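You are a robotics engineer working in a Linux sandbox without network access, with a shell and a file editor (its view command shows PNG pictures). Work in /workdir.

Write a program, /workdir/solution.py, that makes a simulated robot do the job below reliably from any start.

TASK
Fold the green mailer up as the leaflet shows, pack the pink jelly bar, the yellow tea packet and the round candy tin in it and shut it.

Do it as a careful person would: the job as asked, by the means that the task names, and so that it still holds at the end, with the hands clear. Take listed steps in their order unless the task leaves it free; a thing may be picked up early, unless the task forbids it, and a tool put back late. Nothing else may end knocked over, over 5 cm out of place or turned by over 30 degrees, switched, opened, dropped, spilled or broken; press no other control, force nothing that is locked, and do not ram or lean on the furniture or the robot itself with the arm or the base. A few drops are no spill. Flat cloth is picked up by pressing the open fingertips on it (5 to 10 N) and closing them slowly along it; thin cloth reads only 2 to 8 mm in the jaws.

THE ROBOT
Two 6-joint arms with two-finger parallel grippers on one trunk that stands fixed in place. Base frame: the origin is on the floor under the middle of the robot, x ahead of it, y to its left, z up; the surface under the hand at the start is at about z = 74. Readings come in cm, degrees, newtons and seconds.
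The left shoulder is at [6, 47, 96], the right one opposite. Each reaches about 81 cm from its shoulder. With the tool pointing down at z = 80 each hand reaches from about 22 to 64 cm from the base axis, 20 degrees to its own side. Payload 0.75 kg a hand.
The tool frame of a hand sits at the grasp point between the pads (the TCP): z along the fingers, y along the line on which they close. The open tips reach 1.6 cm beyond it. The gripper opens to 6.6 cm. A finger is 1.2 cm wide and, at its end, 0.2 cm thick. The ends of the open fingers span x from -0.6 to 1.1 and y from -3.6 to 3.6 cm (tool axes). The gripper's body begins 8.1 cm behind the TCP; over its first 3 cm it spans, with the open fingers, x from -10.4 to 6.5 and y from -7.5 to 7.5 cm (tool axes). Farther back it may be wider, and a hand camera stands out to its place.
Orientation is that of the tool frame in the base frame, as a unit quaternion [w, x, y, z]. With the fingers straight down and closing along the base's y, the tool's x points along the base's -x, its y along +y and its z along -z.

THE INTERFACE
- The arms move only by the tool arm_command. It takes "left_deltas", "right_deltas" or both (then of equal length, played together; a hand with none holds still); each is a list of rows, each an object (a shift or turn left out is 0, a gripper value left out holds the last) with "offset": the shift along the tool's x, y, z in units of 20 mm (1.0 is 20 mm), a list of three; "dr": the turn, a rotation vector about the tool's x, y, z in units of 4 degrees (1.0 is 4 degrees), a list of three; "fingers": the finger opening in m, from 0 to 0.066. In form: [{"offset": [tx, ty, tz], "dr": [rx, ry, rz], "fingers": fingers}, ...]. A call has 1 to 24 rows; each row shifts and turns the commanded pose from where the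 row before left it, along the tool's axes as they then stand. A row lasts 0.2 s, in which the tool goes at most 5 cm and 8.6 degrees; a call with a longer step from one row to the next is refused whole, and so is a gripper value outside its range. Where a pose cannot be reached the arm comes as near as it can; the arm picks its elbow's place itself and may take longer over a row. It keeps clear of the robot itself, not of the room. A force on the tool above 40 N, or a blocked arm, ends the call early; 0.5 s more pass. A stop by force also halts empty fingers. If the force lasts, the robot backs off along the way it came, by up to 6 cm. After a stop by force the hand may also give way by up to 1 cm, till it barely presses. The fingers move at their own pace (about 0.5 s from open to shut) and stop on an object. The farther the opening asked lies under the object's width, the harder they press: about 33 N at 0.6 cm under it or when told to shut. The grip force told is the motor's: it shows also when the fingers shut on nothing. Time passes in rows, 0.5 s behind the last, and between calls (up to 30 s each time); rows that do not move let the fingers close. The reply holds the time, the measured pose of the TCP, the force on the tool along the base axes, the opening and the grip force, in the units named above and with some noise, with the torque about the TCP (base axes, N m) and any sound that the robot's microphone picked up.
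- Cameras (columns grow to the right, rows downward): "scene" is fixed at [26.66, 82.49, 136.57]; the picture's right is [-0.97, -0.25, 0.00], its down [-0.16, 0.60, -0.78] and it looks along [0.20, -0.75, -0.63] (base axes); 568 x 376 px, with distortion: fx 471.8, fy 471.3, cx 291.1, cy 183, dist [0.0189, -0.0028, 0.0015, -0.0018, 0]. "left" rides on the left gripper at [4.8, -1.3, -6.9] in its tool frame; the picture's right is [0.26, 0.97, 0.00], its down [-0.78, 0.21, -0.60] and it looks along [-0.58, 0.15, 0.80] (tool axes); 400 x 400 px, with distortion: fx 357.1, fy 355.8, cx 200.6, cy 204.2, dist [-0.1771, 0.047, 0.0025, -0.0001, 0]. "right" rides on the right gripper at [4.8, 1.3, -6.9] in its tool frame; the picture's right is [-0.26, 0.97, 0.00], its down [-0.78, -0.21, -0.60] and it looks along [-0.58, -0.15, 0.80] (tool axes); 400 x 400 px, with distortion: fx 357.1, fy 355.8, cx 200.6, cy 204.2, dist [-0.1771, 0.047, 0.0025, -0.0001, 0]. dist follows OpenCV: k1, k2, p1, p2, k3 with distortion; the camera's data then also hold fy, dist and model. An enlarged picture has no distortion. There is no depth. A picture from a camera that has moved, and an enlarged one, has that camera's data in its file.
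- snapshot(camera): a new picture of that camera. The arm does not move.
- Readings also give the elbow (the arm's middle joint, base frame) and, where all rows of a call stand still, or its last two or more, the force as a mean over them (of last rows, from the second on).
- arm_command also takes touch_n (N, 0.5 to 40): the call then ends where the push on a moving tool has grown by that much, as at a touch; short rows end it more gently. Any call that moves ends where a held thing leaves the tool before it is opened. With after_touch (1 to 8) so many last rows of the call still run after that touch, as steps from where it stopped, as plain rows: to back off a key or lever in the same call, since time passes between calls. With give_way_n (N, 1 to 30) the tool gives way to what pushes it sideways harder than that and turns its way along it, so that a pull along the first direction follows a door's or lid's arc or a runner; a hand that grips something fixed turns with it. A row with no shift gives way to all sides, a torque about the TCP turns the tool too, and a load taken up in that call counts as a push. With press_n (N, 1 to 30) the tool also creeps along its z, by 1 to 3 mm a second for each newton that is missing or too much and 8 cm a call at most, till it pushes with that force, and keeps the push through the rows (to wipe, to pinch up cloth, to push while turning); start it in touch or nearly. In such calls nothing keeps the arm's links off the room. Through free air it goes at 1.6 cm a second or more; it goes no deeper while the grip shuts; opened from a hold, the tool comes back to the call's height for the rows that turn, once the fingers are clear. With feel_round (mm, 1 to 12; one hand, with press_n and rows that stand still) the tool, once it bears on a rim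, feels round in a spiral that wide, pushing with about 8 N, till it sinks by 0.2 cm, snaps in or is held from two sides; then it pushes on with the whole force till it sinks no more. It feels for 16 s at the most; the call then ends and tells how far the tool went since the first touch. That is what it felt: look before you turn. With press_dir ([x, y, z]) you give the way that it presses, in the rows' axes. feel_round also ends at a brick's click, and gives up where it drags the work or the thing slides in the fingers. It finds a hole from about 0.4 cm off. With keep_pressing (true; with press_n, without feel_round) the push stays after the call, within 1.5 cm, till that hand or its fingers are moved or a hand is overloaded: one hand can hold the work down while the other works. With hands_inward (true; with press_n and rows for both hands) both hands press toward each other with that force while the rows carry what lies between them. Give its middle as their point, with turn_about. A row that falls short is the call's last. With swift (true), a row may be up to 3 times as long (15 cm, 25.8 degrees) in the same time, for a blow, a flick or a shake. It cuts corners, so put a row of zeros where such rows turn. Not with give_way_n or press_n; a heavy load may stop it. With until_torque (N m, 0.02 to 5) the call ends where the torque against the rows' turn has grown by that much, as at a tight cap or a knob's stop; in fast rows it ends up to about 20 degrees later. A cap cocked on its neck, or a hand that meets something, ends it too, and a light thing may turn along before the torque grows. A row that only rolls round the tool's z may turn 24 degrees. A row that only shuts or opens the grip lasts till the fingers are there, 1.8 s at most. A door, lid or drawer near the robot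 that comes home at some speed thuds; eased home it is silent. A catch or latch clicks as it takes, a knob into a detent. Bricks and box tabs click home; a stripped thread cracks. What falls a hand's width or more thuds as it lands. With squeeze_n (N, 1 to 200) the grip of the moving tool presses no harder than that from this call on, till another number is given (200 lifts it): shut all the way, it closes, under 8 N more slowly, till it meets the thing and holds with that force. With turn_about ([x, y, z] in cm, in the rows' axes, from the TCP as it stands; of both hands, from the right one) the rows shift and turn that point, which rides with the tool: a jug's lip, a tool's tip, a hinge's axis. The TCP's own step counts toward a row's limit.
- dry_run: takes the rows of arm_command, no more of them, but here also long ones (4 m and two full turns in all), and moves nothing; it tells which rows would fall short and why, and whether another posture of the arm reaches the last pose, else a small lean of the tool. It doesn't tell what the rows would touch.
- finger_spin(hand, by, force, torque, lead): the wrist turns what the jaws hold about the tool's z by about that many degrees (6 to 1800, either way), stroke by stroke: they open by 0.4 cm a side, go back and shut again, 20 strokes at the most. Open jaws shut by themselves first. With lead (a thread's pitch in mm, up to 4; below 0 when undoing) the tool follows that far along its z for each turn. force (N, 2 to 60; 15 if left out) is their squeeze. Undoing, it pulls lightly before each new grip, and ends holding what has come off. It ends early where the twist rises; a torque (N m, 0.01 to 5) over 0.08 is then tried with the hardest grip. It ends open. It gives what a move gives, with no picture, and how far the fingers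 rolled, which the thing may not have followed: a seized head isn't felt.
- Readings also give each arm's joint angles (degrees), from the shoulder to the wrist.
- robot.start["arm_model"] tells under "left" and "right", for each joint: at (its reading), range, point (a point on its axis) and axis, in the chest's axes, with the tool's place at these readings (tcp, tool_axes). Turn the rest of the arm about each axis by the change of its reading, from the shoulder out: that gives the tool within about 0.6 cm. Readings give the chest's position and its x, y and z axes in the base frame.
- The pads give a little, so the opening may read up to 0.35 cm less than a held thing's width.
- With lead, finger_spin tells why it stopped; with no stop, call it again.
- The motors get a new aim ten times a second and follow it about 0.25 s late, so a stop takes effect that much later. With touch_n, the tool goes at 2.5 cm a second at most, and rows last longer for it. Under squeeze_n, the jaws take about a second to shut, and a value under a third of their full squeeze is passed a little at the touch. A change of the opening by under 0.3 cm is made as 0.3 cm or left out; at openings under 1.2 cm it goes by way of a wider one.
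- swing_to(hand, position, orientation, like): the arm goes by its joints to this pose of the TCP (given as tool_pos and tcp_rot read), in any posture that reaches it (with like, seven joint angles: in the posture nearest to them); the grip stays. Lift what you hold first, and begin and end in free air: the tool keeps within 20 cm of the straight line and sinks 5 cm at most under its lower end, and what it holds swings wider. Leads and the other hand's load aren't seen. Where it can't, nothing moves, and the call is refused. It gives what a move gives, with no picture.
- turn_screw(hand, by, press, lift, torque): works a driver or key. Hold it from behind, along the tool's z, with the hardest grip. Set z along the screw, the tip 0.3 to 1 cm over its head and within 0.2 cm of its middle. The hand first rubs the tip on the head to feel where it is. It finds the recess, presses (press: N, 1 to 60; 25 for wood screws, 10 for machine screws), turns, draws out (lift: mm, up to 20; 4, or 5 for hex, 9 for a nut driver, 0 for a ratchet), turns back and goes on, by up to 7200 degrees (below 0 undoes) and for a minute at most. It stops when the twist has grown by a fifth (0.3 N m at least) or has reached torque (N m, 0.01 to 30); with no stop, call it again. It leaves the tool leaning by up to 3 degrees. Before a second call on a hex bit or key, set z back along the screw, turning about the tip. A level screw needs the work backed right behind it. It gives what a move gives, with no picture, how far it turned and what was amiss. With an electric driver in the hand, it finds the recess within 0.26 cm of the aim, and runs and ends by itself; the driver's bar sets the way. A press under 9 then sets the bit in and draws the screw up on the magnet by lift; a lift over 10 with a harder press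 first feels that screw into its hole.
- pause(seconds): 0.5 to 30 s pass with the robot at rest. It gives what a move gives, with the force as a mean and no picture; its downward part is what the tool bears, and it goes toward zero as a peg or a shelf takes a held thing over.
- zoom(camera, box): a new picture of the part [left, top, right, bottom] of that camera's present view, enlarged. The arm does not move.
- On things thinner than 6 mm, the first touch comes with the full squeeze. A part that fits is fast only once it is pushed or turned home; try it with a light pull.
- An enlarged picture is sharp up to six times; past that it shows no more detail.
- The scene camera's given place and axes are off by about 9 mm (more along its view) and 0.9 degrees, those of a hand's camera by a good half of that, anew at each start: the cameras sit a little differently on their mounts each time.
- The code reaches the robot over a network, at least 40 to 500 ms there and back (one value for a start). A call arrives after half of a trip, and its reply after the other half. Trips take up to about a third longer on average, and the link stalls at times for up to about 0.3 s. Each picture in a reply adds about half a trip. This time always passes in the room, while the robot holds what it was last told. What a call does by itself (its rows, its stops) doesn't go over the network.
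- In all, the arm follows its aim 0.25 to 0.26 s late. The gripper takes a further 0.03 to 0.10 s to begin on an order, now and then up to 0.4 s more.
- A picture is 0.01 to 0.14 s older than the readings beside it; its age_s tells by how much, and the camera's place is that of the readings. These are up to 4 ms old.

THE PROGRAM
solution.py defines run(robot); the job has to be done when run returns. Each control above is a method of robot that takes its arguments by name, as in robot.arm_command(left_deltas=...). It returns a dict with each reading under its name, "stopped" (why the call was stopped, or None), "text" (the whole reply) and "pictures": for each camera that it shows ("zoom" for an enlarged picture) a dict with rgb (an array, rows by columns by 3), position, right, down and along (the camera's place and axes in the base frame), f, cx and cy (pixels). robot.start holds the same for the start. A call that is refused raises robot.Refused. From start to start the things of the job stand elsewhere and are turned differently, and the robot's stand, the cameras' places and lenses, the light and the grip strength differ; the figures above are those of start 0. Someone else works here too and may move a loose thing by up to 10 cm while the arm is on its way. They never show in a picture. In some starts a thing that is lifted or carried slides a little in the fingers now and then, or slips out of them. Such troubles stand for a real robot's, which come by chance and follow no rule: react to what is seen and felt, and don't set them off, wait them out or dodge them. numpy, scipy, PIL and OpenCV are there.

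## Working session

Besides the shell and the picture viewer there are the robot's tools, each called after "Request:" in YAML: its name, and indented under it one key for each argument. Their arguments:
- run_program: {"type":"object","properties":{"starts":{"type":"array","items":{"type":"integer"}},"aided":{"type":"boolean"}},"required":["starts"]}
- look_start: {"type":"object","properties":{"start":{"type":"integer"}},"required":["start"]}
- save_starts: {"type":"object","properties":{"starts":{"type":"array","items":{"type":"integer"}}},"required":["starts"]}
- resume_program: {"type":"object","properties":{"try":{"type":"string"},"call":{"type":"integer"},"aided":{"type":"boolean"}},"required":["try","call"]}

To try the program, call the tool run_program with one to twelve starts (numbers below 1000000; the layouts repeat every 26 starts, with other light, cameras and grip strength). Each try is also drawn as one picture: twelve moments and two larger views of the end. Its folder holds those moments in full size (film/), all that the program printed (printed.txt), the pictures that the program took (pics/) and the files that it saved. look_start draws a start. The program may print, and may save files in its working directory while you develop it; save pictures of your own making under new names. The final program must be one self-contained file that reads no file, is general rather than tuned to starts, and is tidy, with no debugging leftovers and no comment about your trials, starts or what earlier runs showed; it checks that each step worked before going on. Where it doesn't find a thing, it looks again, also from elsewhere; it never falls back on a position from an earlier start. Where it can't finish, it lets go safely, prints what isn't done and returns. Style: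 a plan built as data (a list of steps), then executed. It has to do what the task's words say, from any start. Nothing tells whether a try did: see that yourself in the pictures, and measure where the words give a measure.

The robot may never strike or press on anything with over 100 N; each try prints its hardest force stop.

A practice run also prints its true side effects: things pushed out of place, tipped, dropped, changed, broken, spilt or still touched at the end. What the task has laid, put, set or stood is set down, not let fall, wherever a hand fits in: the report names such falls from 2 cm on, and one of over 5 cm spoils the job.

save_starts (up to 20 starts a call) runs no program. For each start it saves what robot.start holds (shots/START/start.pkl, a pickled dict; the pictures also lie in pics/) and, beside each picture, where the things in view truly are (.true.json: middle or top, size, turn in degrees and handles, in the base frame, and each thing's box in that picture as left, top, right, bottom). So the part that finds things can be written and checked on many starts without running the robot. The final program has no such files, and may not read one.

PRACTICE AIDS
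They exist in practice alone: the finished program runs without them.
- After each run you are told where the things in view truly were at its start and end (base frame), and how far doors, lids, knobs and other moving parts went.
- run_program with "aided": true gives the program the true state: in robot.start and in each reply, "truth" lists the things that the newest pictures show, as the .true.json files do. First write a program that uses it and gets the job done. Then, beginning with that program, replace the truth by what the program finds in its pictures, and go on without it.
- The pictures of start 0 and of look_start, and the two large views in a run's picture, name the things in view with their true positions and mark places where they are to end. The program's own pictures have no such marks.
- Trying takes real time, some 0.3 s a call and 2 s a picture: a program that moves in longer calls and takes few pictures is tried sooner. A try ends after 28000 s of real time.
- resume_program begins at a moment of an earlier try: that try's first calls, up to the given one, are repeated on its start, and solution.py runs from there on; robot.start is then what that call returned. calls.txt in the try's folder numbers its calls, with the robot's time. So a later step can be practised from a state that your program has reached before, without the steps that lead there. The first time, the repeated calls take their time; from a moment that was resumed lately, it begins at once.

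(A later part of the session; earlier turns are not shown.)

```bash
cd /workdir; cat src/look.py src/dev.py
```

```text
# Ways to look at a point, the best first: bearing, elevation and distance.
FROM_SIDE = {"left": [(-70, 48, 41), (-55, 52, 40), (-85, 56, 38), (-40, 60, 38), (-60, 70, 38), (-60, 42, 47)],
             "right": [(80, 48, 41), (65, 50, 42), (75, 42, 47), (95, 55, 38), (50, 58, 38), (60, 70, 38)]}
FROM_ABOVE = [(bearing, elevation, distance) for elevation, distance in ((80, 42), (80, 35), (70, 38), (62, 40))
              for bearing in (30, 60, 0, 90)]


class Lookout(Cell):
    """A cell that finds things with the hands' cameras."""

    DIVIDE = 8.0

    def __init__(self, robot):
        super().__init__(robot)
        self.errors = {hand: np.zeros(12) for hand in HANDS}
        self.fingers = {}
        self.casts = {}

    def shot(self, hand):
        """A picture by the hand's camera, placed as well as the arm is known."""
        view = View(self.robot.snapshot(camera=hand)["pictures"][hand])
        view.hand, view.joints, view.mount = hand, self.arms[hand].q, inverse(self.arms[hand].pose) @ view.stated
        return self.placed(view)

    def placed(self, view):
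        view.pose = camera_pose(self.arms[view.hand], view, self.errors[view.hand])
        if view.hand in self.fingers:
            view.hidden, view.cast = view.hidden | (self.fingers[view.hand] < 4), self.casts[view.hand]
        return view

    def tour(self, hand, count):
        """Poses on the hand's own side that see the flat blank, with joints as different as can be."""
        arm = self.arms[hand]
        poses = np.array([aimed(hand, apply(self.box, (*target, 0)), *way) for target, *way in product(
            ((-2, 4 * side_of(hand)), (10, 0)), range(0, 360, 20), (45, 60, 80), (28, 40), (-100, -50, 0, 50, 100))])
        q, spare = arm.kin.solve_all(poses)
        x, y, z = (poses[:, :3, :3] @ hand_shape(hand, OPEN)[1].T + poses[:, :3, 3:]).transpose(1, 0, 2)
        rooms = [spare - 2, (z - 85).min(axis=1), (self.leaflet_x - 4 + 0.3 * (z - TABLE_Z) - x).min(axis=1),
                 (side_of(hand) * (y - self.DIVIDE) - 4).min(axis=1), x.min(axis=1) - 8, np.degrees(q[:, 4]) - 20,
                 (np.radians([65, 120, 115, 150]) - np.abs(q[:, [1, 3, 4, 5]])).min(axis=1)]
        fit = np.flatnonzero(np.min(rooms, axis=0) > 0)
        spread = q[fit] * [2, 2, 2, 1, 1.5, 0.7]
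        chosen = [np.argmin(np.linalg.norm(spread - spread.mean(axis=0), axis=1))]
        while len(chosen) < count:
            chosen.append(np.argmax(np.linalg.norm(spread[:, None] - spread[chosen], axis=2).min(axis=1)))
        return poses[sorted(fit[chosen], key=lambda k: q[k, 5] + q[k, 3])]

    def calibrate(self):
        """Look at the flat blank from many poses to learn how each arm and its camera truly stand."""
        views = []
        for poses in zip(*(self.tour(hand, 11) for hand in HANDS)):
            for hand, pose in zip(HANDS, poses):
                with suppress(Trouble):
                    self.reach(hand, pose, OPEN)
                    views.append(self.shot(hand))
        self.learn(views)
        return views

    def learn(self, views):
        for hand in HANDS:
            own = [view for view in views if view.hand == hand]
            if len(own) < 6:
                raise Trouble(f"the {hand} camera has too few views")
            self.fingers[hand] = find_fingers(own)
            self.casts[hand] = np.median([view.find_cast() for view in own], axis=0)
            self.errors[hand][6:] = find_mount(own[0], self.fingers[hand])
        sights = [(view, *sight) for view in views if (sight := sight_on_blank(self.placed(view), self.place()))]
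        if len(sights) < 0.6 * len(views):
            raise Trouble("the flat mailer is not seen well")
        errors, place, misfit = fit_arms(self.arms, sights, self.fingers, self.errors, self.place())
        if np.percentile(misfit, 85) > 4:
            raise Trouble("the pictures of the flat mailer disagree")
        self.errors, self.box = errors, standing(place)
        for hand in HANDS:
            self.arms[hand].offset = errors[hand][:6]
        for view in views:
            self.placed(view)

    def turn_to(self, hand, target, ways):
        """Bring a hand's camera to look at a point in the first of these ways that is free."""
        arm = self.arms[hand]
        for way in ways:
            pose = aimed(hand, target, *way)
            if arm.opening == OPEN and np.all(np.array(gap(arm.true, pose)) < (4, 3)):
                break
            if arm.allows(arm.kin.solve(pose), OPEN):
                with suppress(Trouble):
                    self.make_way(hand, [pose])
                    self.reach(hand, pose, OPEN)
                    break
        else:
            raise Trouble(f"the {hand} hand finds no place to look from")
        self.idle.add(hand)

    def look(self, *parts):
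        """See with the free hands where the mailer stands and how it is folded; the named parts may have moved far."""
        seeing, before = [], self.box
        for hand in sorted(set(HANDS) - self.staying, key=lambda hand: (hand in self.idle, hand)):
            with suppress(Trouble):
                self.turn_to(hand, self.card_points().mean(axis=0), FROM_SIDE[hand])
                seeing.append(hand)
        if not seeing:
            raise Trouble("no camera gets a view of the mailer")
        self.estimate([self.shot(hand) for hand in seeing], parts)
        for hand in self.staying:
            self.keys[hand] = carried(self.keys[hand], inverse(self.box) @ before)


import glob, pickle, sys, time, traceback
LOG = []
LOCAL = False


class Spy:
    """Development only: records every call."""
    def __init__(self, robot):
        self.r = robot
        self.start = robot.start
        self.Refused = robot.Refused
        self.last = self.newest = robot.start
        self.n = 0
        self.shots = {}

    def __getattr__(self, name):
        def call(**kw):
            r = getattr(self.r, name)(**kw)
            self.n += 1; self.newest = r
            if name != 'dry_run': self.last = {**self.last, **r}
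            if LOCAL: return r
            if name == 'snapshot':
                self.shots[kw['camera']] = {**self.last, 'pictures': r['pictures']}
            with open('text.txt', 'a') as f: print('---', self.n, name, {k: (len(v) if k.endswith('deltas') else v) for k, v in kw.items()}, r.get('stopped'), '\n' + r['text'], file=f)
            return r
        return call


def truth_box(truth):
    th = {t['name']: t for t in truth}
    m = th['green mailer']
    a = np.radians(m['yaw'] + 90)
    return frame(rz(a), [m['centre'][0], m['centre'][1], TABLE_Z])


def angles(truth):
    found = {t['name'][13:]: t['now'] for t in truth if 'now' in t}
    th = {t['name'][13:]: t for t in truth if 'pivot' in t}
    m = [t for t in truth if t['name'] == 'green mailer']
    if m and m[0]['tilt'] < 2:
        B = inverse(truth_box(truth))
        for wall, e, kids in (('back wall', 1, ('lid', 'left back ear', 'right back ear')), ('front wall', -1, ('left front ear', 'right front ear'))):
            P = [apply(B, th[k]['pivot']) for k in kids if k in th]
            if wall not in found and P:
                found[wall] = float(np.mean([np.degrees(np.arctan2(p[2] - 0.15, e * p[0] - 5.15)) for p in P]))
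    return found


def say(*a):
    with open('log.txt', 'a') as f:
        print(*a, file=f)


def detail(*a):
    if LOCAL: return say(*a)
    with open('detail.txt', 'a') as f:
        print(*a, file=f)


def fine_box(truth):
    P = []; Q = []
    ref = {'back wall': (5.15, 0), 'front wall': (-5.15, 0)}
    for n, s in (('left', 1), ('right', -1)):
        ref.update({n + ' outer wall': (0, s * 8.33)})
    for t in truth:
        if t['name'][13:] in ref: P.append(ref[t['name'][13:]]); Q.append(t['pivot'][:2])
    if len(P) < 3:
        return truth_box(truth)
    P = np.array(P); Q = np.array(Q); p = P - P.mean(0); q = Q - Q.mean(0)
    a = np.arctan2((p[:, 0] * q[:, 1] - p[:, 1] * q[:, 0]).sum(), (p * q).sum())
    return frame(rz(a), [*(Q.mean(0) - rz(a)[:2, :2] @ P.mean(0)), 74])


def brief(truth):
    m = [t for t in truth if t['name'] == 'green mailer']
    s = ' '.join(''.join(w[0] for w in k.split()) + f'={v:.0f}' for k, v in sorted(angles(truth).items()) if abs(v) >= 1)
    return (f"{m[0]['centre']} {m[0]['yaw']} t{m[0]['tilt']} " if m else '') + s


def zoom_at(robot, cam, p, size):
    d = np.array(p) - cam['position']; z = d @ cam['along']
    u = cam['cx'] + cam['f'] * d @ cam['right'] / z; v = cam['cy'] + cam['f'] * d @ cam['down'] / z
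    w = size / 2 * cam['f'] / z
    return robot.zoom(camera='scene', box=[int(max(u - w, 0)), int(max(v - w * .66, 0)), int(min(u + w, 568)), int(min(v + w * .66, 376))])


TRUTHNAME = {'front wall': 'front', 'back wall': 'back', 'lid': 'lid', 'flap': 'flap', 'tuck flap': 'flap'}
for s_ in ('left', 'right'):
    TRUTHNAME.update({s_ + ' front ear': s_ + ' front ear', s_ + ' back ear': s_ + ' back ear', s_ + ' lid wing': s_ + ' wing', s_ + ' outer wall': s_ + ' outer', s_ + ' wall top': s_ + ' top', s_ + ' inner wall': s_ + ' inner'})


ITEMNAME = {'jelly bar': 'pink jelly bar', 'tea packet': 'yellow tea packet', 'candy tin': 'round candy tin'}


class Lab(Packer):
    """Development only: logs, records looks, may use the true state, and saves its state for resuming."""
    MODE = 'truth'
    SKIP = ('robot', 'arms')

    def __init__(self, robot, resume=None):
        np.set_printoptions(precision=2, suppress=True, linewidth=200)
        super().__init__(Spy(robot))
        self.number, self.shift, self.t0 = 0, np.eye(4), time.process_time()
        self.aided = 'truth' in robot.start
        if resume:
            saved = [pickle.load(open(f, 'rb')) for f in glob.glob(f'/workdir/runs/{resume}*/state*.pkl')]
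            state, arms, self.robot.n = min(saved, key=lambda e: abs(e[0]['clock'] - robot.start['time']) + 10 * np.linalg.norm(e[1]['left']['pose'][:3, 3] - robot.start['left_tool_pos']))
            self.__dict__.update({k: v for k, v in state.items() if k not in ('t0', 'aided')})
            for h in HANDS: self.arms[h].__dict__.update({k: v for k, v in arms[h].items()})
            self.arms.take({**robot.start, 'text': ''}) if 'left_tool_pos' in robot.start else None
        else:
            self.cam = {k: v for k, v in robot.start['pictures']['scene'].items() if k != 'rgb'}
        if not LOCAL: pickle.dump(robot.start, open('start.pkl', 'wb'))

    def save(self):
        if LOCAL: return
        if 'left_tool_pos' not in self.robot.newest: self.arms.take(self.robot.pause(seconds=0.5))
        self.clock = self.robot.last['time']
        state = {k: v for k, v in self.__dict__.items() if k not in self.SKIP}
        pickle.dump((state, {h: {k: v for k, v in self.arms[h].__dict__.items() if k != 'kin'} for h in HANDS}, self.robot.n), open(f'state{self.number}.pkl', 'wb'))

    def truth(self):
        """The true state of all that the hands' newest pictures and an enlarged scene picture show."""
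        found = {t['name']: t for r in self.robot.shots.values() if r['time'] == self.robot.last['time'] for t in r.get('truth', [])}
        if not LOCAL: found.update({t['name']: t for t in zoom_at(self.robot, self.cam, self.card_points().mean(axis=0), 46).get('truth', [])})
        else: found = {t['name']: t for t in self.robot.last['truth']}
        return list(found.values())

    def explore(self):
        if not LOCAL:
            super().explore()
            if self.aided:
                self.robot.snapshot(camera='scene'); self.shift = self.box @ inverse(fine_box(self.robot.last['truth']))
                say('miss', self.box[:2, 3] - fine_box(self.robot.last['truth'])[:2, 3], np.degrees(rotvec(self.shift[:3, :3])[2]).round(1))
            say('found', self.place(), self.table_x, self.leaflet_x, self.board[:2, 3], *(np.degrees(self.arms[h].offset).round(1) for h in HANDS))
            return
        t = self.robot.last['truth']; self.box = fine_box(t); b = [x for x in t if 'board' in x['name']][0]
        for h in HANDS: self.arms.settle(h)
        x = self.card_points()[:, 0]
        self.board, self.table_x, self.leaflet_x = standing((*b['centre'][:2], b['yaw'])), min(x.min(), 20), max(59, x.max())
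        self.things['board'] = apply(self.board, slab(BOARD))

    def shot(self, hand):
        if LOCAL: return None
        view = super().shot(hand); view.raw = self.robot.shots[hand]
        return view

    def estimate(self, views, parts):
        prior = self.box, dict(self.folds)
        t = self.truth() if self.aided else []
        if not LOCAL:
            with open('looks.pkl', 'ab') as f:
                pickle.dump(dict(n=self.robot.n, number=self.number, raws={v.hand: v.raw for v in views}, box=prior[0], folds=prior[1], parts=parts, truth=t, shift=self.shift,
                                 staying=set(self.staying), holder=self.holder, by_side=self.by_side, keys=dict(self.keys)), f)
        true = {TRUTHNAME[k]: v for k, v in angles(t).items()}
        if self.MODE == 'truth':
            self.box = self.shift @ fine_box(t); self.folds.update(true)
            d = inverse(prior[0]) @ self.box
            detail(self.robot.n, 'LOOK', parts, 'moved', d[:2, 3], round(np.degrees(np.arctan2(d[1, 0], d[0, 0])), 1), brief(t))
            return
        super().estimate(views, parts)
        if self.aided:
            d = inverse(self.shift @ fine_box(t)) @ self.box
            detail(self.robot.n, 'LOOK', parts, 'miss', d[:2, 3], round(np.degrees(np.arctan2(d[1, 0], d[0, 0])), 1), {k: round(self.folds[k] - v) for k, v in true.items() if abs(self.folds[k] - v) > 3}, brief(t))
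        else: detail(self.robot.n, 'LOOK', parts, self.place(), short(self.folds))

    def note(self, view, name, near, span):
        t = [t for t in self.robot.last.get('truth', []) if t['name'] == ITEMNAME[name]]
        if LOCAL:
            self.items[name] = frame(rz(np.radians(t[0]['yaw'])), (*t[0]['centre'][:2], t[0]['centre'][2] - 0.9)); self.things[name] = apply(self.items[name], slab(ITEMS[name]))
            return True
        found = super().note(view, name, near, span)
        with open('items.pkl', 'ab') as f: pickle.dump((self.robot.n, name, near, span, view.raw, t), f)
        P = self.items.get(name)
        detail(self.robot.n, 'ITEM', name, found and (P[:3, 3], round(np.degrees(np.arctan2(P[1, 0], P[0, 0])))), [(x['centre'], x['yaw']) for x in t])
        return found

    def log(self, h, tag=''):
        r = self.robot.last
        w = self.arms[h].width / 2; T = inverse(self.box) @ self.arms[h].true; f = self.keys[h][FINGER] if h in self.keys else 0
        detail(self.robot.n, r['time'], tag, h[0], apply(T, TIP + [0, f * w, 0]), f'w{2*w:.2f}/{r[h + "_gripper_force"]:.0f}', np.round(self.box[:3, :3].T @ self.arms[h].force).astype(int), brief(r.get('truth', [])), r.get('touch', ''), 'CLICK' if 'click' in r['text'] else '')
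        if LOCAL: self.robot.r.snap(f'{self.robot.n} {tag}')

    def follow(self, hand, keys, *a, **kw):
        try: super().follow(hand, keys, *a, **kw)
        except Stopped as e: self.log(hand, 'STOP ' + str(e)); detail(self.robot.last['text'][-400:]); raise
        self.log(hand, 'go')

    def travel(self, hand, k):
        super().travel(hand, k); self.log(hand, 'to')

    def reach(self, hand, pose, opening):
        try: super().reach(hand, pose, opening)
        except Trouble as e: detail(self.robot.n, 'REACH', hand, pose[:3, 3], repr(e)); raise
        if self.robot.last.get('touch'): detail('TOUCH on the way', hand, self.robot.last['touch'])

    def park(self, hand):
        super().park(hand); detail(self.robot.n, 'park', hand)

    def slide(self, place):
        detail('slide', self.place(), '->', place); super().slide(place)

    def drag(self, place, *a):
        detail('drag', self.place(), '->', place); super().drag(place, *a); self.log(a[0][0], 'dragged')

    def why(self, p, moves, limit):
        tight = lambda rows, names: [f'{n}{v[0]:.1f}' for n, v in zip(names.split(), rows) if v[0] < limit]
        return ','.join([h[0] + '.' + n for h in HANDS for n in dict.fromkeys(tight(self.hand_rooms(h, moves, p[None]), 'reach j2 pitch roll body leaflet board' + ' edge dig' * 99))] + ['c.' + n for n in tight(self.card_room(p[None]), 'body leaflet board edge')])

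    def spot(self, moves, *a):
        p, room = super().spot(moves, *a)
        if room < 1: detail('spot', p, f'{room:.1f}', self.why(p, moves, 1))
        return p, room

    def verify(self, goal):
        super().verify(goal)

    def let_all_go(self):
        e = sys.exc_info()[1]
        say('  !', self.robot.n, repr(e)[:150], [f.name for f in traceback.extract_tb(e.__traceback__)[1:4]]); detail('TROUBLE', repr(e))
        super().let_all_go()


def short(folds):
    return ' '.join(''.join(w[0] for w in k.split()) + 'l' * (k == 'flap') + f'={v:.0f}' for k, v in folds.items() if abs(v) >= 3)


def develop(robot, resume=None, first=0, last=99, mode='truth', prepare=None):
    Lab.MODE = mode
    c = Lab(robot, resume)
    if prepare: prepare(c)
    try:
        for c.number in range(c.number if resume else first, min(last + 1, len(PLAN))):
            words, *step = PLAN[c.number]; step[0] = getattr(Lab, step[0].__name__)
            c.save(); detail('==', c.number, words); n = c.robot.n
            amiss = carry_out(c, *step)
            say(c.number, f'[{n}]', words[:28], 'FAILED' if amiss else f'x{c.attempt + 1}', f"t={c.robot.last['time']:.0f} cpu={time.process_time() - c.t0:.0f}", c.place().round().astype(int), short({k: c.folds[k] for k in step[2]}))
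            if amiss: break
        else:
            c.number += 1; c.save()
        if last >= len(PLAN) - 1 or amiss:
            for h in HANDS:
                with suppress(Trouble): c.park(h)
        if not LOCAL and c.aided: say('end', brief(c.truth()))
    except Exception:
        say(traceback.format_exc()[-900:])
    return c
```

```bash
cd /workdir; cat src/arm.py src/motion.py
```

```text
from contextlib import suppress
from copy import copy
from functools import lru_cache
from itertools import combinations, product

import cv2
import numpy as np
from scipy.ndimage import map_coordinates
from scipy.optimize import least_squares, minimize
from scipy.spatial import ConvexHull, KDTree
from scipy.spatial.transform import Rotation

HANDS = ("left", "right")
TABLE_Z = 74.0
UP = np.array([0.0, 0.0, 1.0])


def unit(v):
    v = np.asarray(v, float)
    return v / np.linalg.norm(v)


def rot(vector):
    return cv2.Rodrigues(np.asarray(vector, float))[0]


def rotvec(matrix):
    return Rotation.from_matrix(matrix).as_rotvec()


def rx(a):
    c, s = np.cos(a), np.sin(a)
    return np.array([[1, 0, 0], [0, c, -s], [0, s, c]])


def ry(a):
    c, s = np.cos(a), np.sin(a)
    return np.array([[c, 0, s], [0, 1, 0], [-s, 0, c]])


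def rz(a):
    c, s = np.cos(a), np.sin(a)
    return np.array([[c, -s, 0], [s, c, 0], [0, 0, 1]])


def frame(R=np.eye(3), p=(0, 0, 0)):
    T = np.eye(4)
    T[:3, :3], T[:3, 3] = R, p
    return T


def inverse(T):
    return frame(T[:3, :3].T, -T[:3, :3].T @ T[:3, 3])


def apply(T, points):
    return np.asarray(points, float) @ T[:3, :3].T + T[:3, 3]


def blend(A, B, t):
    turn = rotvec(A[:3, :3].T @ B[:3, :3])
    return frame(A[:3, :3] @ rot(turn * t), A[:3, 3] + (B[:3, 3] - A[:3, 3]) * t)


def gap(A, B):
    """Distance (cm) and angle (degrees) between two poses."""
    cosine = (np.trace(A[:3, :3].T @ B[:3, :3]) - 1) / 2
    return np.linalg.norm(A[:3, 3] - B[:3, 3]), np.degrees(np.arccos(np.clip(cosine, -1, 1)))


class Kinematics:
    """One arm's joints (radians), in the sense of the right arm; the left arm is its mirror image."""

    FLANGE = ry(np.pi / 2)
    STIFFNESS = np.array([150, 265, 227, 30, 37, 10.4])

    def __init__(self, hand, start):
        model = start["arm_model"][hand]
        points = np.array(model["point"])
        self.sense = np.array([-1, 1, 1, -1, 1, -1] if hand == "left" else [1] * 6)
        self.shoulder = points[1] + np.round(start["chest position"], 1)
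        upper = points[3] - points[1]
        self.upper = np.linalg.norm(upper)
        self.kink = np.arctan2(np.hypot(*upper[:2]), upper[2]) - np.radians(model["at"][1])
        self.fore = np.linalg.norm(points[5] - points[3])
        self.wrist = np.linalg.norm(np.array(model["tcp"]) - points[5])
        self.limits = np.radians(np.delete(model["range"], 2, axis=0))

    def joints(self, reading):
        return np.radians(np.delete(reading, 2)) * self.sense

    def links(self, q):
        """The elbow, the wrist's centre and the tool's pose."""
        base = rz(q[0])
        elbow = self.shoulder + base @ ry(q[1] + self.kink) @ UP * self.upper
        fore = base @ ry(q[1] + q[2] - np.pi / 2)
        wrist = elbow + fore[:, 0] * self.fore
        hand = fore @ rx(q[3]) @ ry(q[4]) @ rx(q[5])
        return elbow, wrist, frame(hand @ self.FLANGE, wrist + hand[:, 0] * self.wrist)

    def pose(self, q):
        return self.links(q)[2]

    def give(self, q, point, force):
        """How far the soft joints' aims must lie ahead for the tool to push with this force at this point."""
        local = apply(inverse(self.pose(q)), point)
        levers = np.array([apply(self.pose(q + 1e-4 * step), local) - point for step in np.eye(6)]) / 1e-4
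        return levers @ force / 100 / self.STIFFNESS

    def solve_all(self, poses):
        """For tool poses (elbow up, wrist bent down): the joints, and how far (cm) each is within reach."""
        w = poses[..., :3, 3] - poses[..., :3, 2] * self.wrist - self.shoulder
        spare = self.upper + self.fore - np.linalg.norm(w, axis=-1)
        reach = np.clip(self.upper + self.fore - spare, 15, self.upper + self.fore - 1e-6)
        inner = np.arccos((self.upper ** 2 + reach ** 2 - self.fore ** 2) / (2 * self.upper * reach))
        q0 = np.arctan2(w[..., 1], w[..., 0])
        q1 = np.arctan2(np.hypot(w[..., 0], w[..., 1]), w[..., 2]) - inner - self.kink
        q2 = np.arccos((reach ** 2 - self.upper ** 2 - self.fore ** 2) / (2 * self.upper * self.fore)) + self.kink
        c0, s0, c, s = np.cos(q0), np.sin(q0), np.sin(q1 + q2), -np.cos(q1 + q2)
        fore = np.stack([c0 * c, s0 * c, -s, -s0, c0, 0 * c, c0 * s, s0 * s, c], axis=-1).reshape(*q0.shape, 3, 3)
        M = fore @ poses[..., :3, :3] @ self.FLANGE.T
        return np.stack([q0, q1, q2, np.arctan2(M[..., 1, 0], -M[..., 2, 0]), np.arccos(np.clip(M[..., 0, 0], -1, 1)),
                         np.arctan2(M[..., 0, 1], M[..., 0, 2])], axis=-1), spare

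    def solve(self, pose):
        """The joints for one pose, or None out of reach."""
        q, spare = self.solve_all(pose)
        return q if spare > 0.05 else None


class Trouble(Exception):
    """A step did not work and cannot be repeated."""


class Stopped(Trouble):
    """A move was cut short."""


def off_body(hand, pose, opening, margin=0.0):
    x, _, z = apply(pose, hand_shape(hand, np.ceil(opening))[2]).T
    return not np.any((x < 17.8 + margin) & (z < 83.8 + margin))


class Arm:
    """Keeps track of one arm's commanded pose and aims past each joint's friction and sag."""

    def __init__(self, hand, start):
        self.hand = hand
        self.kin = Kinematics(hand, start)
        self.trim = np.zeros((2, 6))
        self.way = np.zeros(6)
        self.offset = np.zeros(6)
        self.read(start)
        self.aim = self.pose.copy()
        self.opening = 6.6
        self.goal = None
        self.unsure = True

    def read(self, reply):
        w, x, y, z = reply[self.hand + "_tcp_rot"]
        self.pose = frame(Rotation.from_quat([x, y, z, w]).as_matrix(), reply[self.hand + "_tool_pos"])
        self.q = self.kin.joints(reply[self.hand + "_joint angles"])
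        solved = self.kin.solve(self.pose)
        if solved is not None and np.abs(solved - self.q).max() < np.radians(0.4):
            self.q = (self.q + 2 * solved) / 3
        self.width = reply[self.hand + "_gripper_width"]
        self.grip = reply[self.hand + "_gripper_force"]
        self.force = np.array(reply[self.hand + "_force"])

    def lose(self):
        """After a stop the commanded pose is only roughly known."""
        self.aim, self.goal, self.unsure = self.kin.pose(self.q + self.lead(self.q, 0) / 2), None, True

    @property
    def true(self):
        return self.kin.pose(self.q + self.offset)

    def solve(self, pose):
        q = self.kin.solve(pose)
        return None if q is None else q - self.offset

    def allows(self, q, opening):
        """Whether the robot takes an aim for these true joint angles: in range and clear of its own body."""
        if q is None or np.any(np.abs(np.degrees(q - self.offset))[[1, 3, 4, 5]] > [69, 170, 120, 170]):
            return False
        return off_body(self.hand, self.kin.pose(q - self.offset), opening, 0.6)

    def lead(self, q, way):
        """How far the command must lie ahead of the joints for them to move this way (0: to rest)."""
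        reach = np.hypot(*(self.kin.links(q)[1] - self.kin.shoulder)[:2])
        rising = np.radians([0.2, -0.15, 0.12, 0.2, 0.2, 0.2]) + self.trim[0]
        falling = np.radians([-0.18, -0.1 - 0.044 * reach, -0.7, -0.18, -0.33, -0.22]) + self.trim[1]
        return (rising + falling) / 2 + way * (rising - falling) / 2

    def commands(self, last, path, rest):
        """Commanded poses that make the joints follow a path of joint angles."""
        aims = []
        for q in path:
            step = q - last
            moving = np.abs(step) > np.radians(0.03)
            self.way = np.where(moving, np.sign(step), self.way)
            last = np.where(moving, q, last)
            aims.append(self.kin.pose(q + self.lead(q, self.way)))
        if rest:
            aims += [aims[-1]] * 2 + [self.kin.pose(path[-1] + self.lead(path[-1], 0.4 * self.way))]
        return aims

    def learn(self, start, goal):
        """After a move through free air: take over part of what the joints have missed."""
        for j in np.flatnonzero(np.abs(self.q - start) > np.radians(0.15)):
            miss = np.clip(goal[j] - self.q[j], -0.006, 0.006)
            self.trim[0 if self.way[j] > 0 else 1, j] += 0.3 * miss
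        self.trim = np.clip(self.trim, -0.01, 0.01)

    def row(self, aim, opening):
        shift = self.aim[:3, :3].T @ (aim[:3, 3] - self.aim[:3, 3])
        turn = np.degrees(rotvec(self.aim[:3, :3].T @ aim[:3, :3]))
        self.aim = aim
        return {"offset": (shift / 2).tolist(), "dr": (turn / 4).tolist(), "fingers": float(np.clip(opening, 0, 6.6)) / 100}


class Arms:
    """Plays paths of tool poses, as the motors read them, on one or both arms."""

    def __init__(self, robot):
        self.robot = robot
        self.arm = {hand: Arm(hand, robot.start) for hand in HANDS}
        self.text = ""

    def __getitem__(self, hand):
        return self.arm[hand]

    def take(self, reply):
        for arm in self.arm.values():
            arm.read(reply)
        self.text += reply["text"]
        return reply

    def swing(self, hand, pose):
        """Go by the joints; this also sets the commanded pose to a known value."""
        x, y, z, w = Rotation.from_matrix(pose[:3, :3]).as_quat()
        arm = self.arm[hand]
        like = np.insert(np.degrees(arm.kin.solve(pose)) * arm.kin.sense, 2, 0.0)
        self.take(self.robot.swing_to(hand=hand, position=pose[:3, 3].tolist(), orientation=[w, x, y, z],
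                                      like=like.tolist()))
        arm.aim, arm.goal, arm.unsure = pose.copy(), None, False

    def settle(self, hand):
        """In free air: where the hand is not where it was sent, set its commanded pose anew."""
        arm = self.arm[hand]
        if arm.unsure or arm.goal is not None and np.any(np.array(gap(arm.kin.pose(arm.goal), arm.pose)) > (0.8, 2.5)):
            try:
                self.swing(hand, arm.kin.pose(arm.q + arm.lead(arm.q, 0)))
            except self.robot.Refused:
                arm.unsure = True
            arm.goal = arm.q

    def play(self, paths, openings=None, pushes=None, rest=True, free=False, **options):
        """Each path has one pose a row; openings (cm) are one value or one a row."""
        count = max(len(path) for path in paths.values())
        aims, grips, joints, before = {}, {}, {}, {}
        for hand, path in paths.items():
            arm = self.arm[hand]
            joints[hand] = [arm.solve(pose) for pose in list(path) + [path[-1]] * (count - len(path))]
            if any(q is None for q in joints[hand]):
                raise Trouble(f"the {hand} hand does not reach")
            for k, (point, force) in enumerate((pushes or {}).get(hand, [])):
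                if np.any(force):
                    joints[hand][k] = joints[hand][k] + arm.kin.give(joints[hand][k] + arm.offset, point, force)
            joints[hand][len(path):] = [joints[hand][len(path) - 1]] * (count - len(path))
            before[hand] = arm.q if arm.goal is None else arm.goal
            arm.goal = joints[hand][-1]
            aims[hand] = arm.commands(before[hand], joints[hand], rest)
            grip = list(np.atleast_1d((openings or {}).get(hand, arm.opening)))
            grips[hand] = grip + [grip[-1]] * (len(aims[hand]) - len(grip))
            if not all(off_body(hand, aim, width) for aim, width in zip(aims[hand], grips[hand])):
                arm.goal = None
                raise Trouble(f"the {hand} hand would meet the robot")
            arm.opening = grip[-1]
        rows = {hand: [] for hand in paths}
        for k in range(len(next(iter(aims.values())))):
            starts = {hand: self.arm[hand].aim for hand in paths}
            parts = int(max(max(d / 4.8, a / 8.3) for d, a in (gap(starts[h], aims[h][k]) for h in paths))) + 1
            for part in range(1, parts + 1):
                for hand in paths:
                    rows[hand].append(self.arm[hand].row(blend(starts[hand], aims[hand][k], part / parts), grips[hand][k]))
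        total = len(next(iter(rows.values())))
        for chunk in np.array_split(np.arange(total), (total + 23) // 24):
            deltas = {hand + "_deltas": [rows[hand][k] for k in chunk] for hand in paths}
            reply = self.take(self.robot.arm_command(**deltas, **options))
            if reply["stopped"] or "out of reach" in reply["text"]:
                slipped = "left the tool" in (reply["stopped"] or "")
                for hand in paths if slipped else HANDS:
                    self.arm[hand].lose()
                if slipped:
                    return reply
                raise Stopped(reply["stopped"] or "a hand fell short")
        if free:
            for hand in paths:
                self.arm[hand].learn(before[hand], joints[hand][-1])
        return reply


def line(A, B, step=3.0, turn=7.0):
    """Poses from A (left out) to B, at most step cm and turn degrees apart."""
    distance, angle = gap(A, B)
    count = int(max(distance / step, angle / turn)) + 1
    return [blend(A, B, (k + 1) / count) for k in range(count)]


def tool_axes(roll, lean=(0, 0)):
    """Fingers down with the hand's camera looking along the bearing roll (degrees); lean then moves
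    the wrist over by so many degrees toward x and y."""
    return rot(np.radians([-lean[1], lean[0], 0])) @ rz(np.radians(roll)) @ np.diag([-1.0, 1.0, -1.0])
```

```bash
cd /workdir; cat src/cell.py
```

```text
# A key is one pose of a hand in the mailer's frame: the place of a fingertip (finger -1 or 1; 0 is midway between
# them), the hand's roll and lean, the opening, and the force with which the tip pushes.
POINT, ROLL, LEAN, OPENING, FINGER, PUSH = slice(0, 3), 3, slice(4, 6), 6, 7, slice(8, 11)
OPEN = 6.6


def key(point, roll=0, lean=(0, 0), opening=0, finger=0, push=(0, 0, 0)):
    return np.array([*point, roll, *lean, opening, finger, *push], float)


def moved(k, shift=(0, 0, 0), push=(0, 0, 0), opening=None):
    return key(k[POINT] + shift, k[ROLL], k[LEAN], k[OPENING] if opening is None else opening, k[FINGER], push)


def mirror(k, side):
    return k * [1, side, 1, side, 1, side, 1, side, 1, side, 1]


def key_pose(k):
    R = tool_axes(k[ROLL], k[LEAN])
    return frame(R, k[POINT] - R @ (TIP + [0, k[FINGER] * k[OPENING] / 2, 0]))


def carried(k, T):
    """The key after a rigid motion."""
    axes = T[:3, :3] @ tool_axes(k[ROLL], k[LEAN])
    lean = np.degrees(np.arccos(min(-axes[2, 2], 1))) * unit(1e-9 - axes[:2, 2])
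    rest = tool_axes(k[ROLL], lean).T @ axes
    return key(apply(T, k[POINT]), k[ROLL] - np.degrees(np.arctan2(rest[1, 0], rest[0, 0])), lean,
               k[OPENING], k[FINGER], k[PUSH])


def turned(k, point, turn):
    """The key turned about a point by a rotation vector (degrees)."""
    R = rot(np.radians(turn))
    return carried(k, frame(R, point - R @ point))


def set_on(k, level, force=0):
    """The key raised or lowered till the fingers bear on this level."""
    lowest = apply(key_pose(k), np.vstack(hand_hulls("left", k[OPENING])[:2]))[:, 2].min()
    return moved(k, (0, 0, level - lowest), (0, 0, -force))


def between(a, b, step, turn):
    count = int(max(np.linalg.norm(b[POINT] - a[POINT]) / step, gap(key_pose(a), key_pose(b))[1] / turn,
                    abs(b[ROLL] - a[ROLL]) / turn, abs(b[OPENING] - a[OPENING]) / 1.6,
                    np.abs(b[PUSH] - a[PUSH]).max() / 6)) + 1
    return [a + (b - a) * (k + 1) / count for k in range(count)]


def standing(places):
    """The mailer's frame for a place on the table (x, y, heading), or for each of several."""
    x, y, heading = np.moveaxis(np.asarray(places, float), -1, 0)
    c, s, o = np.cos(np.radians(heading)), np.sin(np.radians(heading)), 0 * x
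    return np.stack([c, -s, o, x, s, c, o, y, o, o, o + 1, o + TABLE_Z, o, o, o, o + 1], axis=-1).reshape(*x.shape, 4, 4)


def side_of(hand):
    return 1 if hand == "left" else -1


def other(hand):
    return HANDS[hand == "left"]


class Cell:
    """Both arms, what is known of the things on the table, and moves among them."""

    HOME = {"left": frame(tool_axes(0), (24, 52, 96)), "right": frame(tool_axes(0), (28, -30, 100))}

    def __init__(self, robot):
        self.robot = robot
        self.arms = Arms(robot)
        self.box = np.eye(4)
        self.folds = dict.fromkeys(NAMES[1:], 0.0)
        self.things = {}
        self.keys = {hand: key((0, 0, 30)) for hand in HANDS}
        self.load = {}
        self.idle = set(HANDS)
        self.staying = set()
        self.holder = None
        self.table_x = self.leaflet_x = self.board = None

    def arm_points(self, hand):
        arm = self.arms[hand]
        elbow, wrist, pose = arm.kin.links(arm.q + arm.offset)
        forearm = np.linspace(wrist, elbow, 12)[:, None] + 4 * np.vstack([np.eye(3), -np.eye(3)])
        return np.vstack([apply(pose, hand_shape(hand, round(arm.opening))[2]), forearm.reshape(-1, 3)])

    def card_points(self):
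        frames = panel_frames(self.folds, self.box)
        return np.vstack([apply(frames[name], points) for name, points in CARD_POINTS.items()])

    def obstacles(self, hand):
        return np.vstack([self.card_points(), self.arm_points(other(hand)), *self.things.values()])

    def clearance(self, hand, pose, opening, cloud):
        planes, corners, _ = hand_shape(hand, round(2 * max(opening, self.arms[hand].width * (hand in self.load))) / 2)
        if hand in self.load:
            planes, corners = planes + [self.load[hand][0]], np.vstack([corners, self.load[hand][1]])
        local = apply(inverse(pose), cloud)
        local = local[(np.abs(local - [-2.5, 0, -9]) < [13, 11, 14]).all(axis=1)]
        x, _, z = apply(pose, corners).T
        gaps = [3.0, z.min() - TABLE_Z, (self.leaflet_x + 0.3 * (z - TABLE_Z) - x).min()]
        if len(local):
            gaps += [(local @ part[:, :3].T + part[:, 3]).max(axis=1).min() for part in planes]
        return min(gaps)

    def route(self, hand, goal, opening):
        """Joint paths through free air from where the hand is to a pose: away, across, and in."""
        arm, cloud = self.arms[hand], self.obstacles(hand)
        ends = [arm.q + arm.offset, arm.kin.solve(goal)]
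        if not arm.allows(ends[1], opening):
            raise Trouble(f"the {hand} hand does not reach")
        openings = [arm.opening, opening]

        def stretch(a, b):
            fine = [arm.kin.pose(a + (b - a) * t) for t in np.linspace(0, 1, 5)]
            count = int(4 * max(max(d / 3.8, t / 7.6) for d, t in map(gap, fine, fine[1:]))) + 1
            return list(np.linspace(a, b, count + 1)[1:])

        def free(a, b, widths, margins):
            count = 2 * len(stretch(a, b))
            for t in np.random.default_rng(0).permutation(count) + 1:
                q = a + (b - a) * t / count
                margin = margins[0] + (margins[1] - margins[0]) * t / count
                if any(not arm.allows(q, w) or self.clearance(hand, arm.kin.pose(q), w, cloud) < margin for w in widths):
                    return False
            return True

        gates = []
        for q, width in zip(ends, openings):
            pose = arm.kin.pose(q)
            near = min(self.clearance(hand, pose, width, cloud) - 0.3, 1.2)
            inward = unit((arm.kin.shoulder - pose[:3, 3]) * [1, 1, 0])
            shifts = [UP * up - pose[:3, 2] * back + inward * pull
                      for up, back, pull in product((0, 2.5, 6, 11, 17), (0, 3, 8), (0, 6))]
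            tries = [(np.linalg.norm(s), arm.kin.solve(frame(pose[:3, :3], pose[:3, 3] + s))) for s in shifts]
            gates.append([(cost, gate) for cost, gate in tries
                          if arm.allows(gate, width) and free(q, gate, [width], (min(near, 0.3), 1.2))])
        pairs = sorted(product(*gates), key=lambda pair: pair[0][0] + pair[1][0])
        for middle in ([], [arm.kin.solve(self.HOME[hand])]):
            for (_, first), (_, last) in pairs:
                stops = [first, *middle, last]
                if all(free(a, b, set(openings), (1.2, 1.2)) for a, b in zip(stops, stops[1:])):
                    away = stretch(ends[0], first) if first is not ends[0] else []
                    across = sum((stretch(a, b) for a, b in zip(stops, stops[1:])), [])
                    path = away + across + stretch(last, ends[1])
                    return [arm.kin.pose(q) for q in path], [openings[0]] * len(away) + [opening]
        raise Trouble(f"the {hand} hand finds no free way")

    def reach(self, hand, pose, opening):
        self.arms.settle(hand)
        path, openings = self.route(hand, pose, opening)
        self.arms.play({hand: path}, {hand: openings}, free=True)

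    def travel(self, hand, k):
        self.idle.discard(hand)
        self.reach(hand, self.box @ key_pose(k), k[OPENING])
        self.keys[hand] = k

    def park(self, hand):
        self.reach(hand, self.HOME[hand], OPEN)
        self.idle.add(hand)

    def make_way(self, hand, poses, *clouds):
        """Park the other hand if it is idle and near any of these poses or points."""
        if other(hand) in self.idle:
            own = np.vstack([*clouds, *(apply(pose, hand_shape(hand, OPEN)[2][::4]) for pose in poses)])
            if KDTree(self.arm_points(other(hand))).query(own, distance_upper_bound=5)[0].min() < 5:
                self.park(other(hand))

    def follow(self, hand, keys, step=1.5, turn=7.5, grip=None, rest=False, **options):
        """Move from the hand's last key through these, pushing as they say."""
        rows = []
        for k in keys:
            rows += between(self.keys[hand], k, step, turn)
            self.keys[hand] = k
        self.arms.play({hand: [self.box @ key_pose(k) for k in rows]},
                       {hand: [k[OPENING] for k in rows] if grip is None else grip},
                       {hand: [(apply(self.box, k[POINT]), self.box[:3, :3] @ k[PUSH]) for k in rows]}, rest, **options)

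    def regrip(self, hand):
        """Note where a gripping hand truly is on the mailer."""
        k = self.keys[hand]
        self.keys[hand] = carried(k, inverse(self.box) @ self.arms[hand].true @ inverse(key_pose(k)))
        return self.keys[hand]

    def play(self, moves):
        for hand, keys, options in moves:
            self.make_way(hand, [self.box @ key_pose(k) for k in keys])
            if options is None:
                self.travel(hand, keys[0])
            else:
                self.follow(hand, keys, **options)

    def body_margin(self, places, points):
        """For each place of the mailer (x, y, heading): how far these points of its frame keep from the robot's body."""
        columns, index = np.unique(places * [1, 0, 1], axis=0, return_inverse=True)
        x = standing(columns)[:, 0] @ np.insert(points, 3, 1, axis=1).T
        return np.maximum(x - 18.4, points[:, 2] - 10.4).min(axis=1)[index.ravel()]

    def margins(self, places, points):
        """Likewise: how far they keep from the leaflet, and from the board with its things."""
        points = np.insert(points[points[:, 2] < points[:, 2].min() + 14], 3, 1, axis=1).T
        boxes, height = standing(places), points[2]
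        u, v = (np.abs(row @ boxes @ points) for row in inverse(self.board)[:2])
        outside = np.maximum(u - BOARD[0] / 2, v - BOARD[1] / 2)
        return np.array([self.leaflet_x + 0.3 * height - boxes[:, 0] @ points,
                         np.minimum(np.maximum(outside, height - 1), np.maximum(outside + 1.5, height - 2.8))]).min(axis=2)

    def card_room(self, places):
        frames = panel_frames(self.folds)
        corners = np.vstack([apply(frames[name], np.insert(PANELS[name][3], 2, 0, axis=1)) for name in NAMES])
        return np.vstack([self.body_margin(places, corners) + 0.9, self.margins(places, corners) + [[1], [-0.5]],
                          places[:, 0] - self.table_x - 3])

    def joint_rooms(self, hand, paths):
        """For each path of tool poses: the room that it has in the arm's reach and in its joints' ranges."""
        arm = self.arms[hand]
        q, spare = arm.kin.solve_all(paths)
        q = np.degrees(q - arm.offset)
        rolls = q[..., [3, 5]]
        flips = (np.abs(np.diff(rolls, axis=1, prepend=rolls[:, :1])) > 150).any(axis=2)
        return np.array([(spare - 1) / 1.5, (68.5 - q[..., 1]) / 2, np.minimum(q[..., 4] - 10, 120 - q[..., 4]) / 3,
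                         (170 - np.abs(rolls).max(axis=2)) * np.sin(np.radians(q[..., 4])) / 2 * ~flips - flips]).min(axis=2)

    def hand_rooms(self, hand, moves, places):
        """For each place of the mailer: the room that this hand's moves have in its joints' ranges and among things.
        A fingertip may push only on the table, and not straight away from the shoulder, where it would dig in."""
        arm, runs = self.arms[hand], []
        for mover, stops, options in moves:
            for k in stops if mover == hand else ():
                runs += [[k]] if options is None or not runs else [runs.pop() + between(last, k, 6, 15)]
                last = k
        if not runs:
            return np.full((1, len(places)), 9.0)
        boxes, keys = standing(places), sum(runs, [])
        joints = np.min([self.joint_rooms(hand, boxes[:, None] @ list(map(key_pose, run))) for run in runs], axis=0)
        poses, shapes = np.array(list(map(key_pose, keys))), [hand_shape(hand, round(k[OPENING])) for k in keys]
        q, _ = arm.kin.solve_all(boxes[joints.min(axis=0).argmax()] @ poses)
        aims = [pose @ inverse(arm.kin.pose(true)) @ arm.kin.pose(true - arm.offset) for pose, true in zip(poses, q)]
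        rooms = [joints, self.body_margin(places, np.vstack([apply(aim, shape[2]) for aim, shape in zip(aims, shapes)])),
                 self.margins(places, np.vstack([apply(pose, shape[1]) for pose, shape in zip(poses, shapes)]))]
        for k in keys:
            if k[PUSH].any():
                tip, push = boxes[:, :2] @ [*k[POINT], 1], boxes[:, :2, :2] @ k[PUSH][:2]
                outward = tip - arm.kin.shoulder[:2]
                digging = np.sum(push * outward, axis=1) / np.linalg.norm(outward, axis=1) / np.linalg.norm(k[PUSH])
                rooms += [tip[:, 0] - self.table_x + 1, 12 * (0.7 - digging)]
        return np.vstack(rooms)

    def way_room(self, places, grips):
        """The room on the way to each of these places for the card and for hands with these keys."""
        ways = np.linspace(self.place(), places, 7, axis=1)
        rooms = [self.card_room(ways[:, 1:-1].reshape(-1, 3))[2:].min(axis=0).reshape(len(places), -1).min(axis=1) + 1.5]
        for hand, k in (grips or {}).items():
            rooms += list(self.joint_rooms(hand, standing(ways) @ key_pose(k)) + 0.7)
        return np.min(rooms, axis=0)

    def room(self, moves, places=None):
        """The least room (cm) that these moves have where the mailer stands, or that they and the card would have
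        at each of these places."""
        where = self.place()[None] if places is None else places
        rooms = np.vstack([self.hand_rooms(hand, moves, where) for hand in HANDS])
        return rooms.min() if places is None else np.vstack([rooms, self.card_room(places)]).min(axis=0)

    def place(self):
        return np.array([*self.box[:2, 3], np.degrees(np.arctan2(self.box[1, 0], self.box[0, 0]))])

    def way_to(self, place):
        """Places on the way there, clear of the robot's body and of the leaflet."""
        places = np.linspace(self.place(), place, int(np.linalg.norm((place - self.place()) / [1.3, 1.3, 4.5])) + 2)
        body, leaflet = np.minimum(self.card_room(places[1:-1])[:2], 0)
        places[1:-1, 0] += np.clip(leaflet - body, -3, 3)
        return places

    def drag(self, place, hands, lift=0.3):
        """Draw the mailer to a place with these hands, which keep their places on it and their pushes."""
        boxes, paths, pushes = [standing(step) for step in self.way_to(place)], {}, {}
        for hand in hands:
            k = self.keys[hand]
            paths[hand] = [box @ key_pose(moved(k, lift * UP)) for box in boxes] + [boxes[-1] @ key_pose(moved(k, -lift / 3 * UP))]
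            tips = np.array([apply(box, k[POINT]) for box in boxes])
            pull = 0.5 * np.linalg.norm(k[PUSH]) * unit(tips[-1] - tips[0] + 1e-6)
            pushes[hand] = [(tip, k[PUSH] + pull) for tip in (*tips, tips[-1])]
        self.make_way(hands[0], paths[hands[0]], apply(boxes[-1] @ inverse(self.box), self.card_points()[::9]))
        self.arms.play(paths, None, pushes)
        self.box = self.arms[hands[0]].true @ inverse(key_pose(self.keys[hands[0]])) if self.holder else boxes[-1]
        self.box = standing(self.place())

    def spot(self, moves, grips=None, headings=range(-50, 61, 10), enough=1.5):
        """The mailer's present place if these moves have enough room there, else a better one near it that hands with
        these keys can draw it to; and the room."""
        here = self.place()
        allowed = min(headings) - 4 < here[2] < max(headings) + 4
        if allowed and self.room(moves) >= enough:
            return here, self.room(moves)
        places = np.array(list(product(np.arange(26, 53, 2.0), np.arange(-6, 31, 3.0), headings)))
        rough = np.minimum(self.room([(hand, keys[-1:], None) for hand, keys, _ in moves], places), self.way_room(places, grips))
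        places = places[rough > min(rough.max(), 2) - 3]
        for _ in range(2):
            places = np.vstack([here, places]) if allowed else places
            effort = np.linalg.norm((places - here) / [1, 1, 4], axis=1)
            rooms = np.minimum(self.room(moves, places), np.where(effort > 0, self.way_room(places, grips), 9))
            order = np.argsort(0.04 * effort + 0.4 * (effort > 0) - np.minimum(rooms, 2.2))
            best = places[order[0]], rooms[order[0]]
            places = (places[order[:4], None] + list(product((-1, 0, 1), (-1.5, 0, 1.5), (-4, 0, 4)))).reshape(-1, 3)
        return best
```

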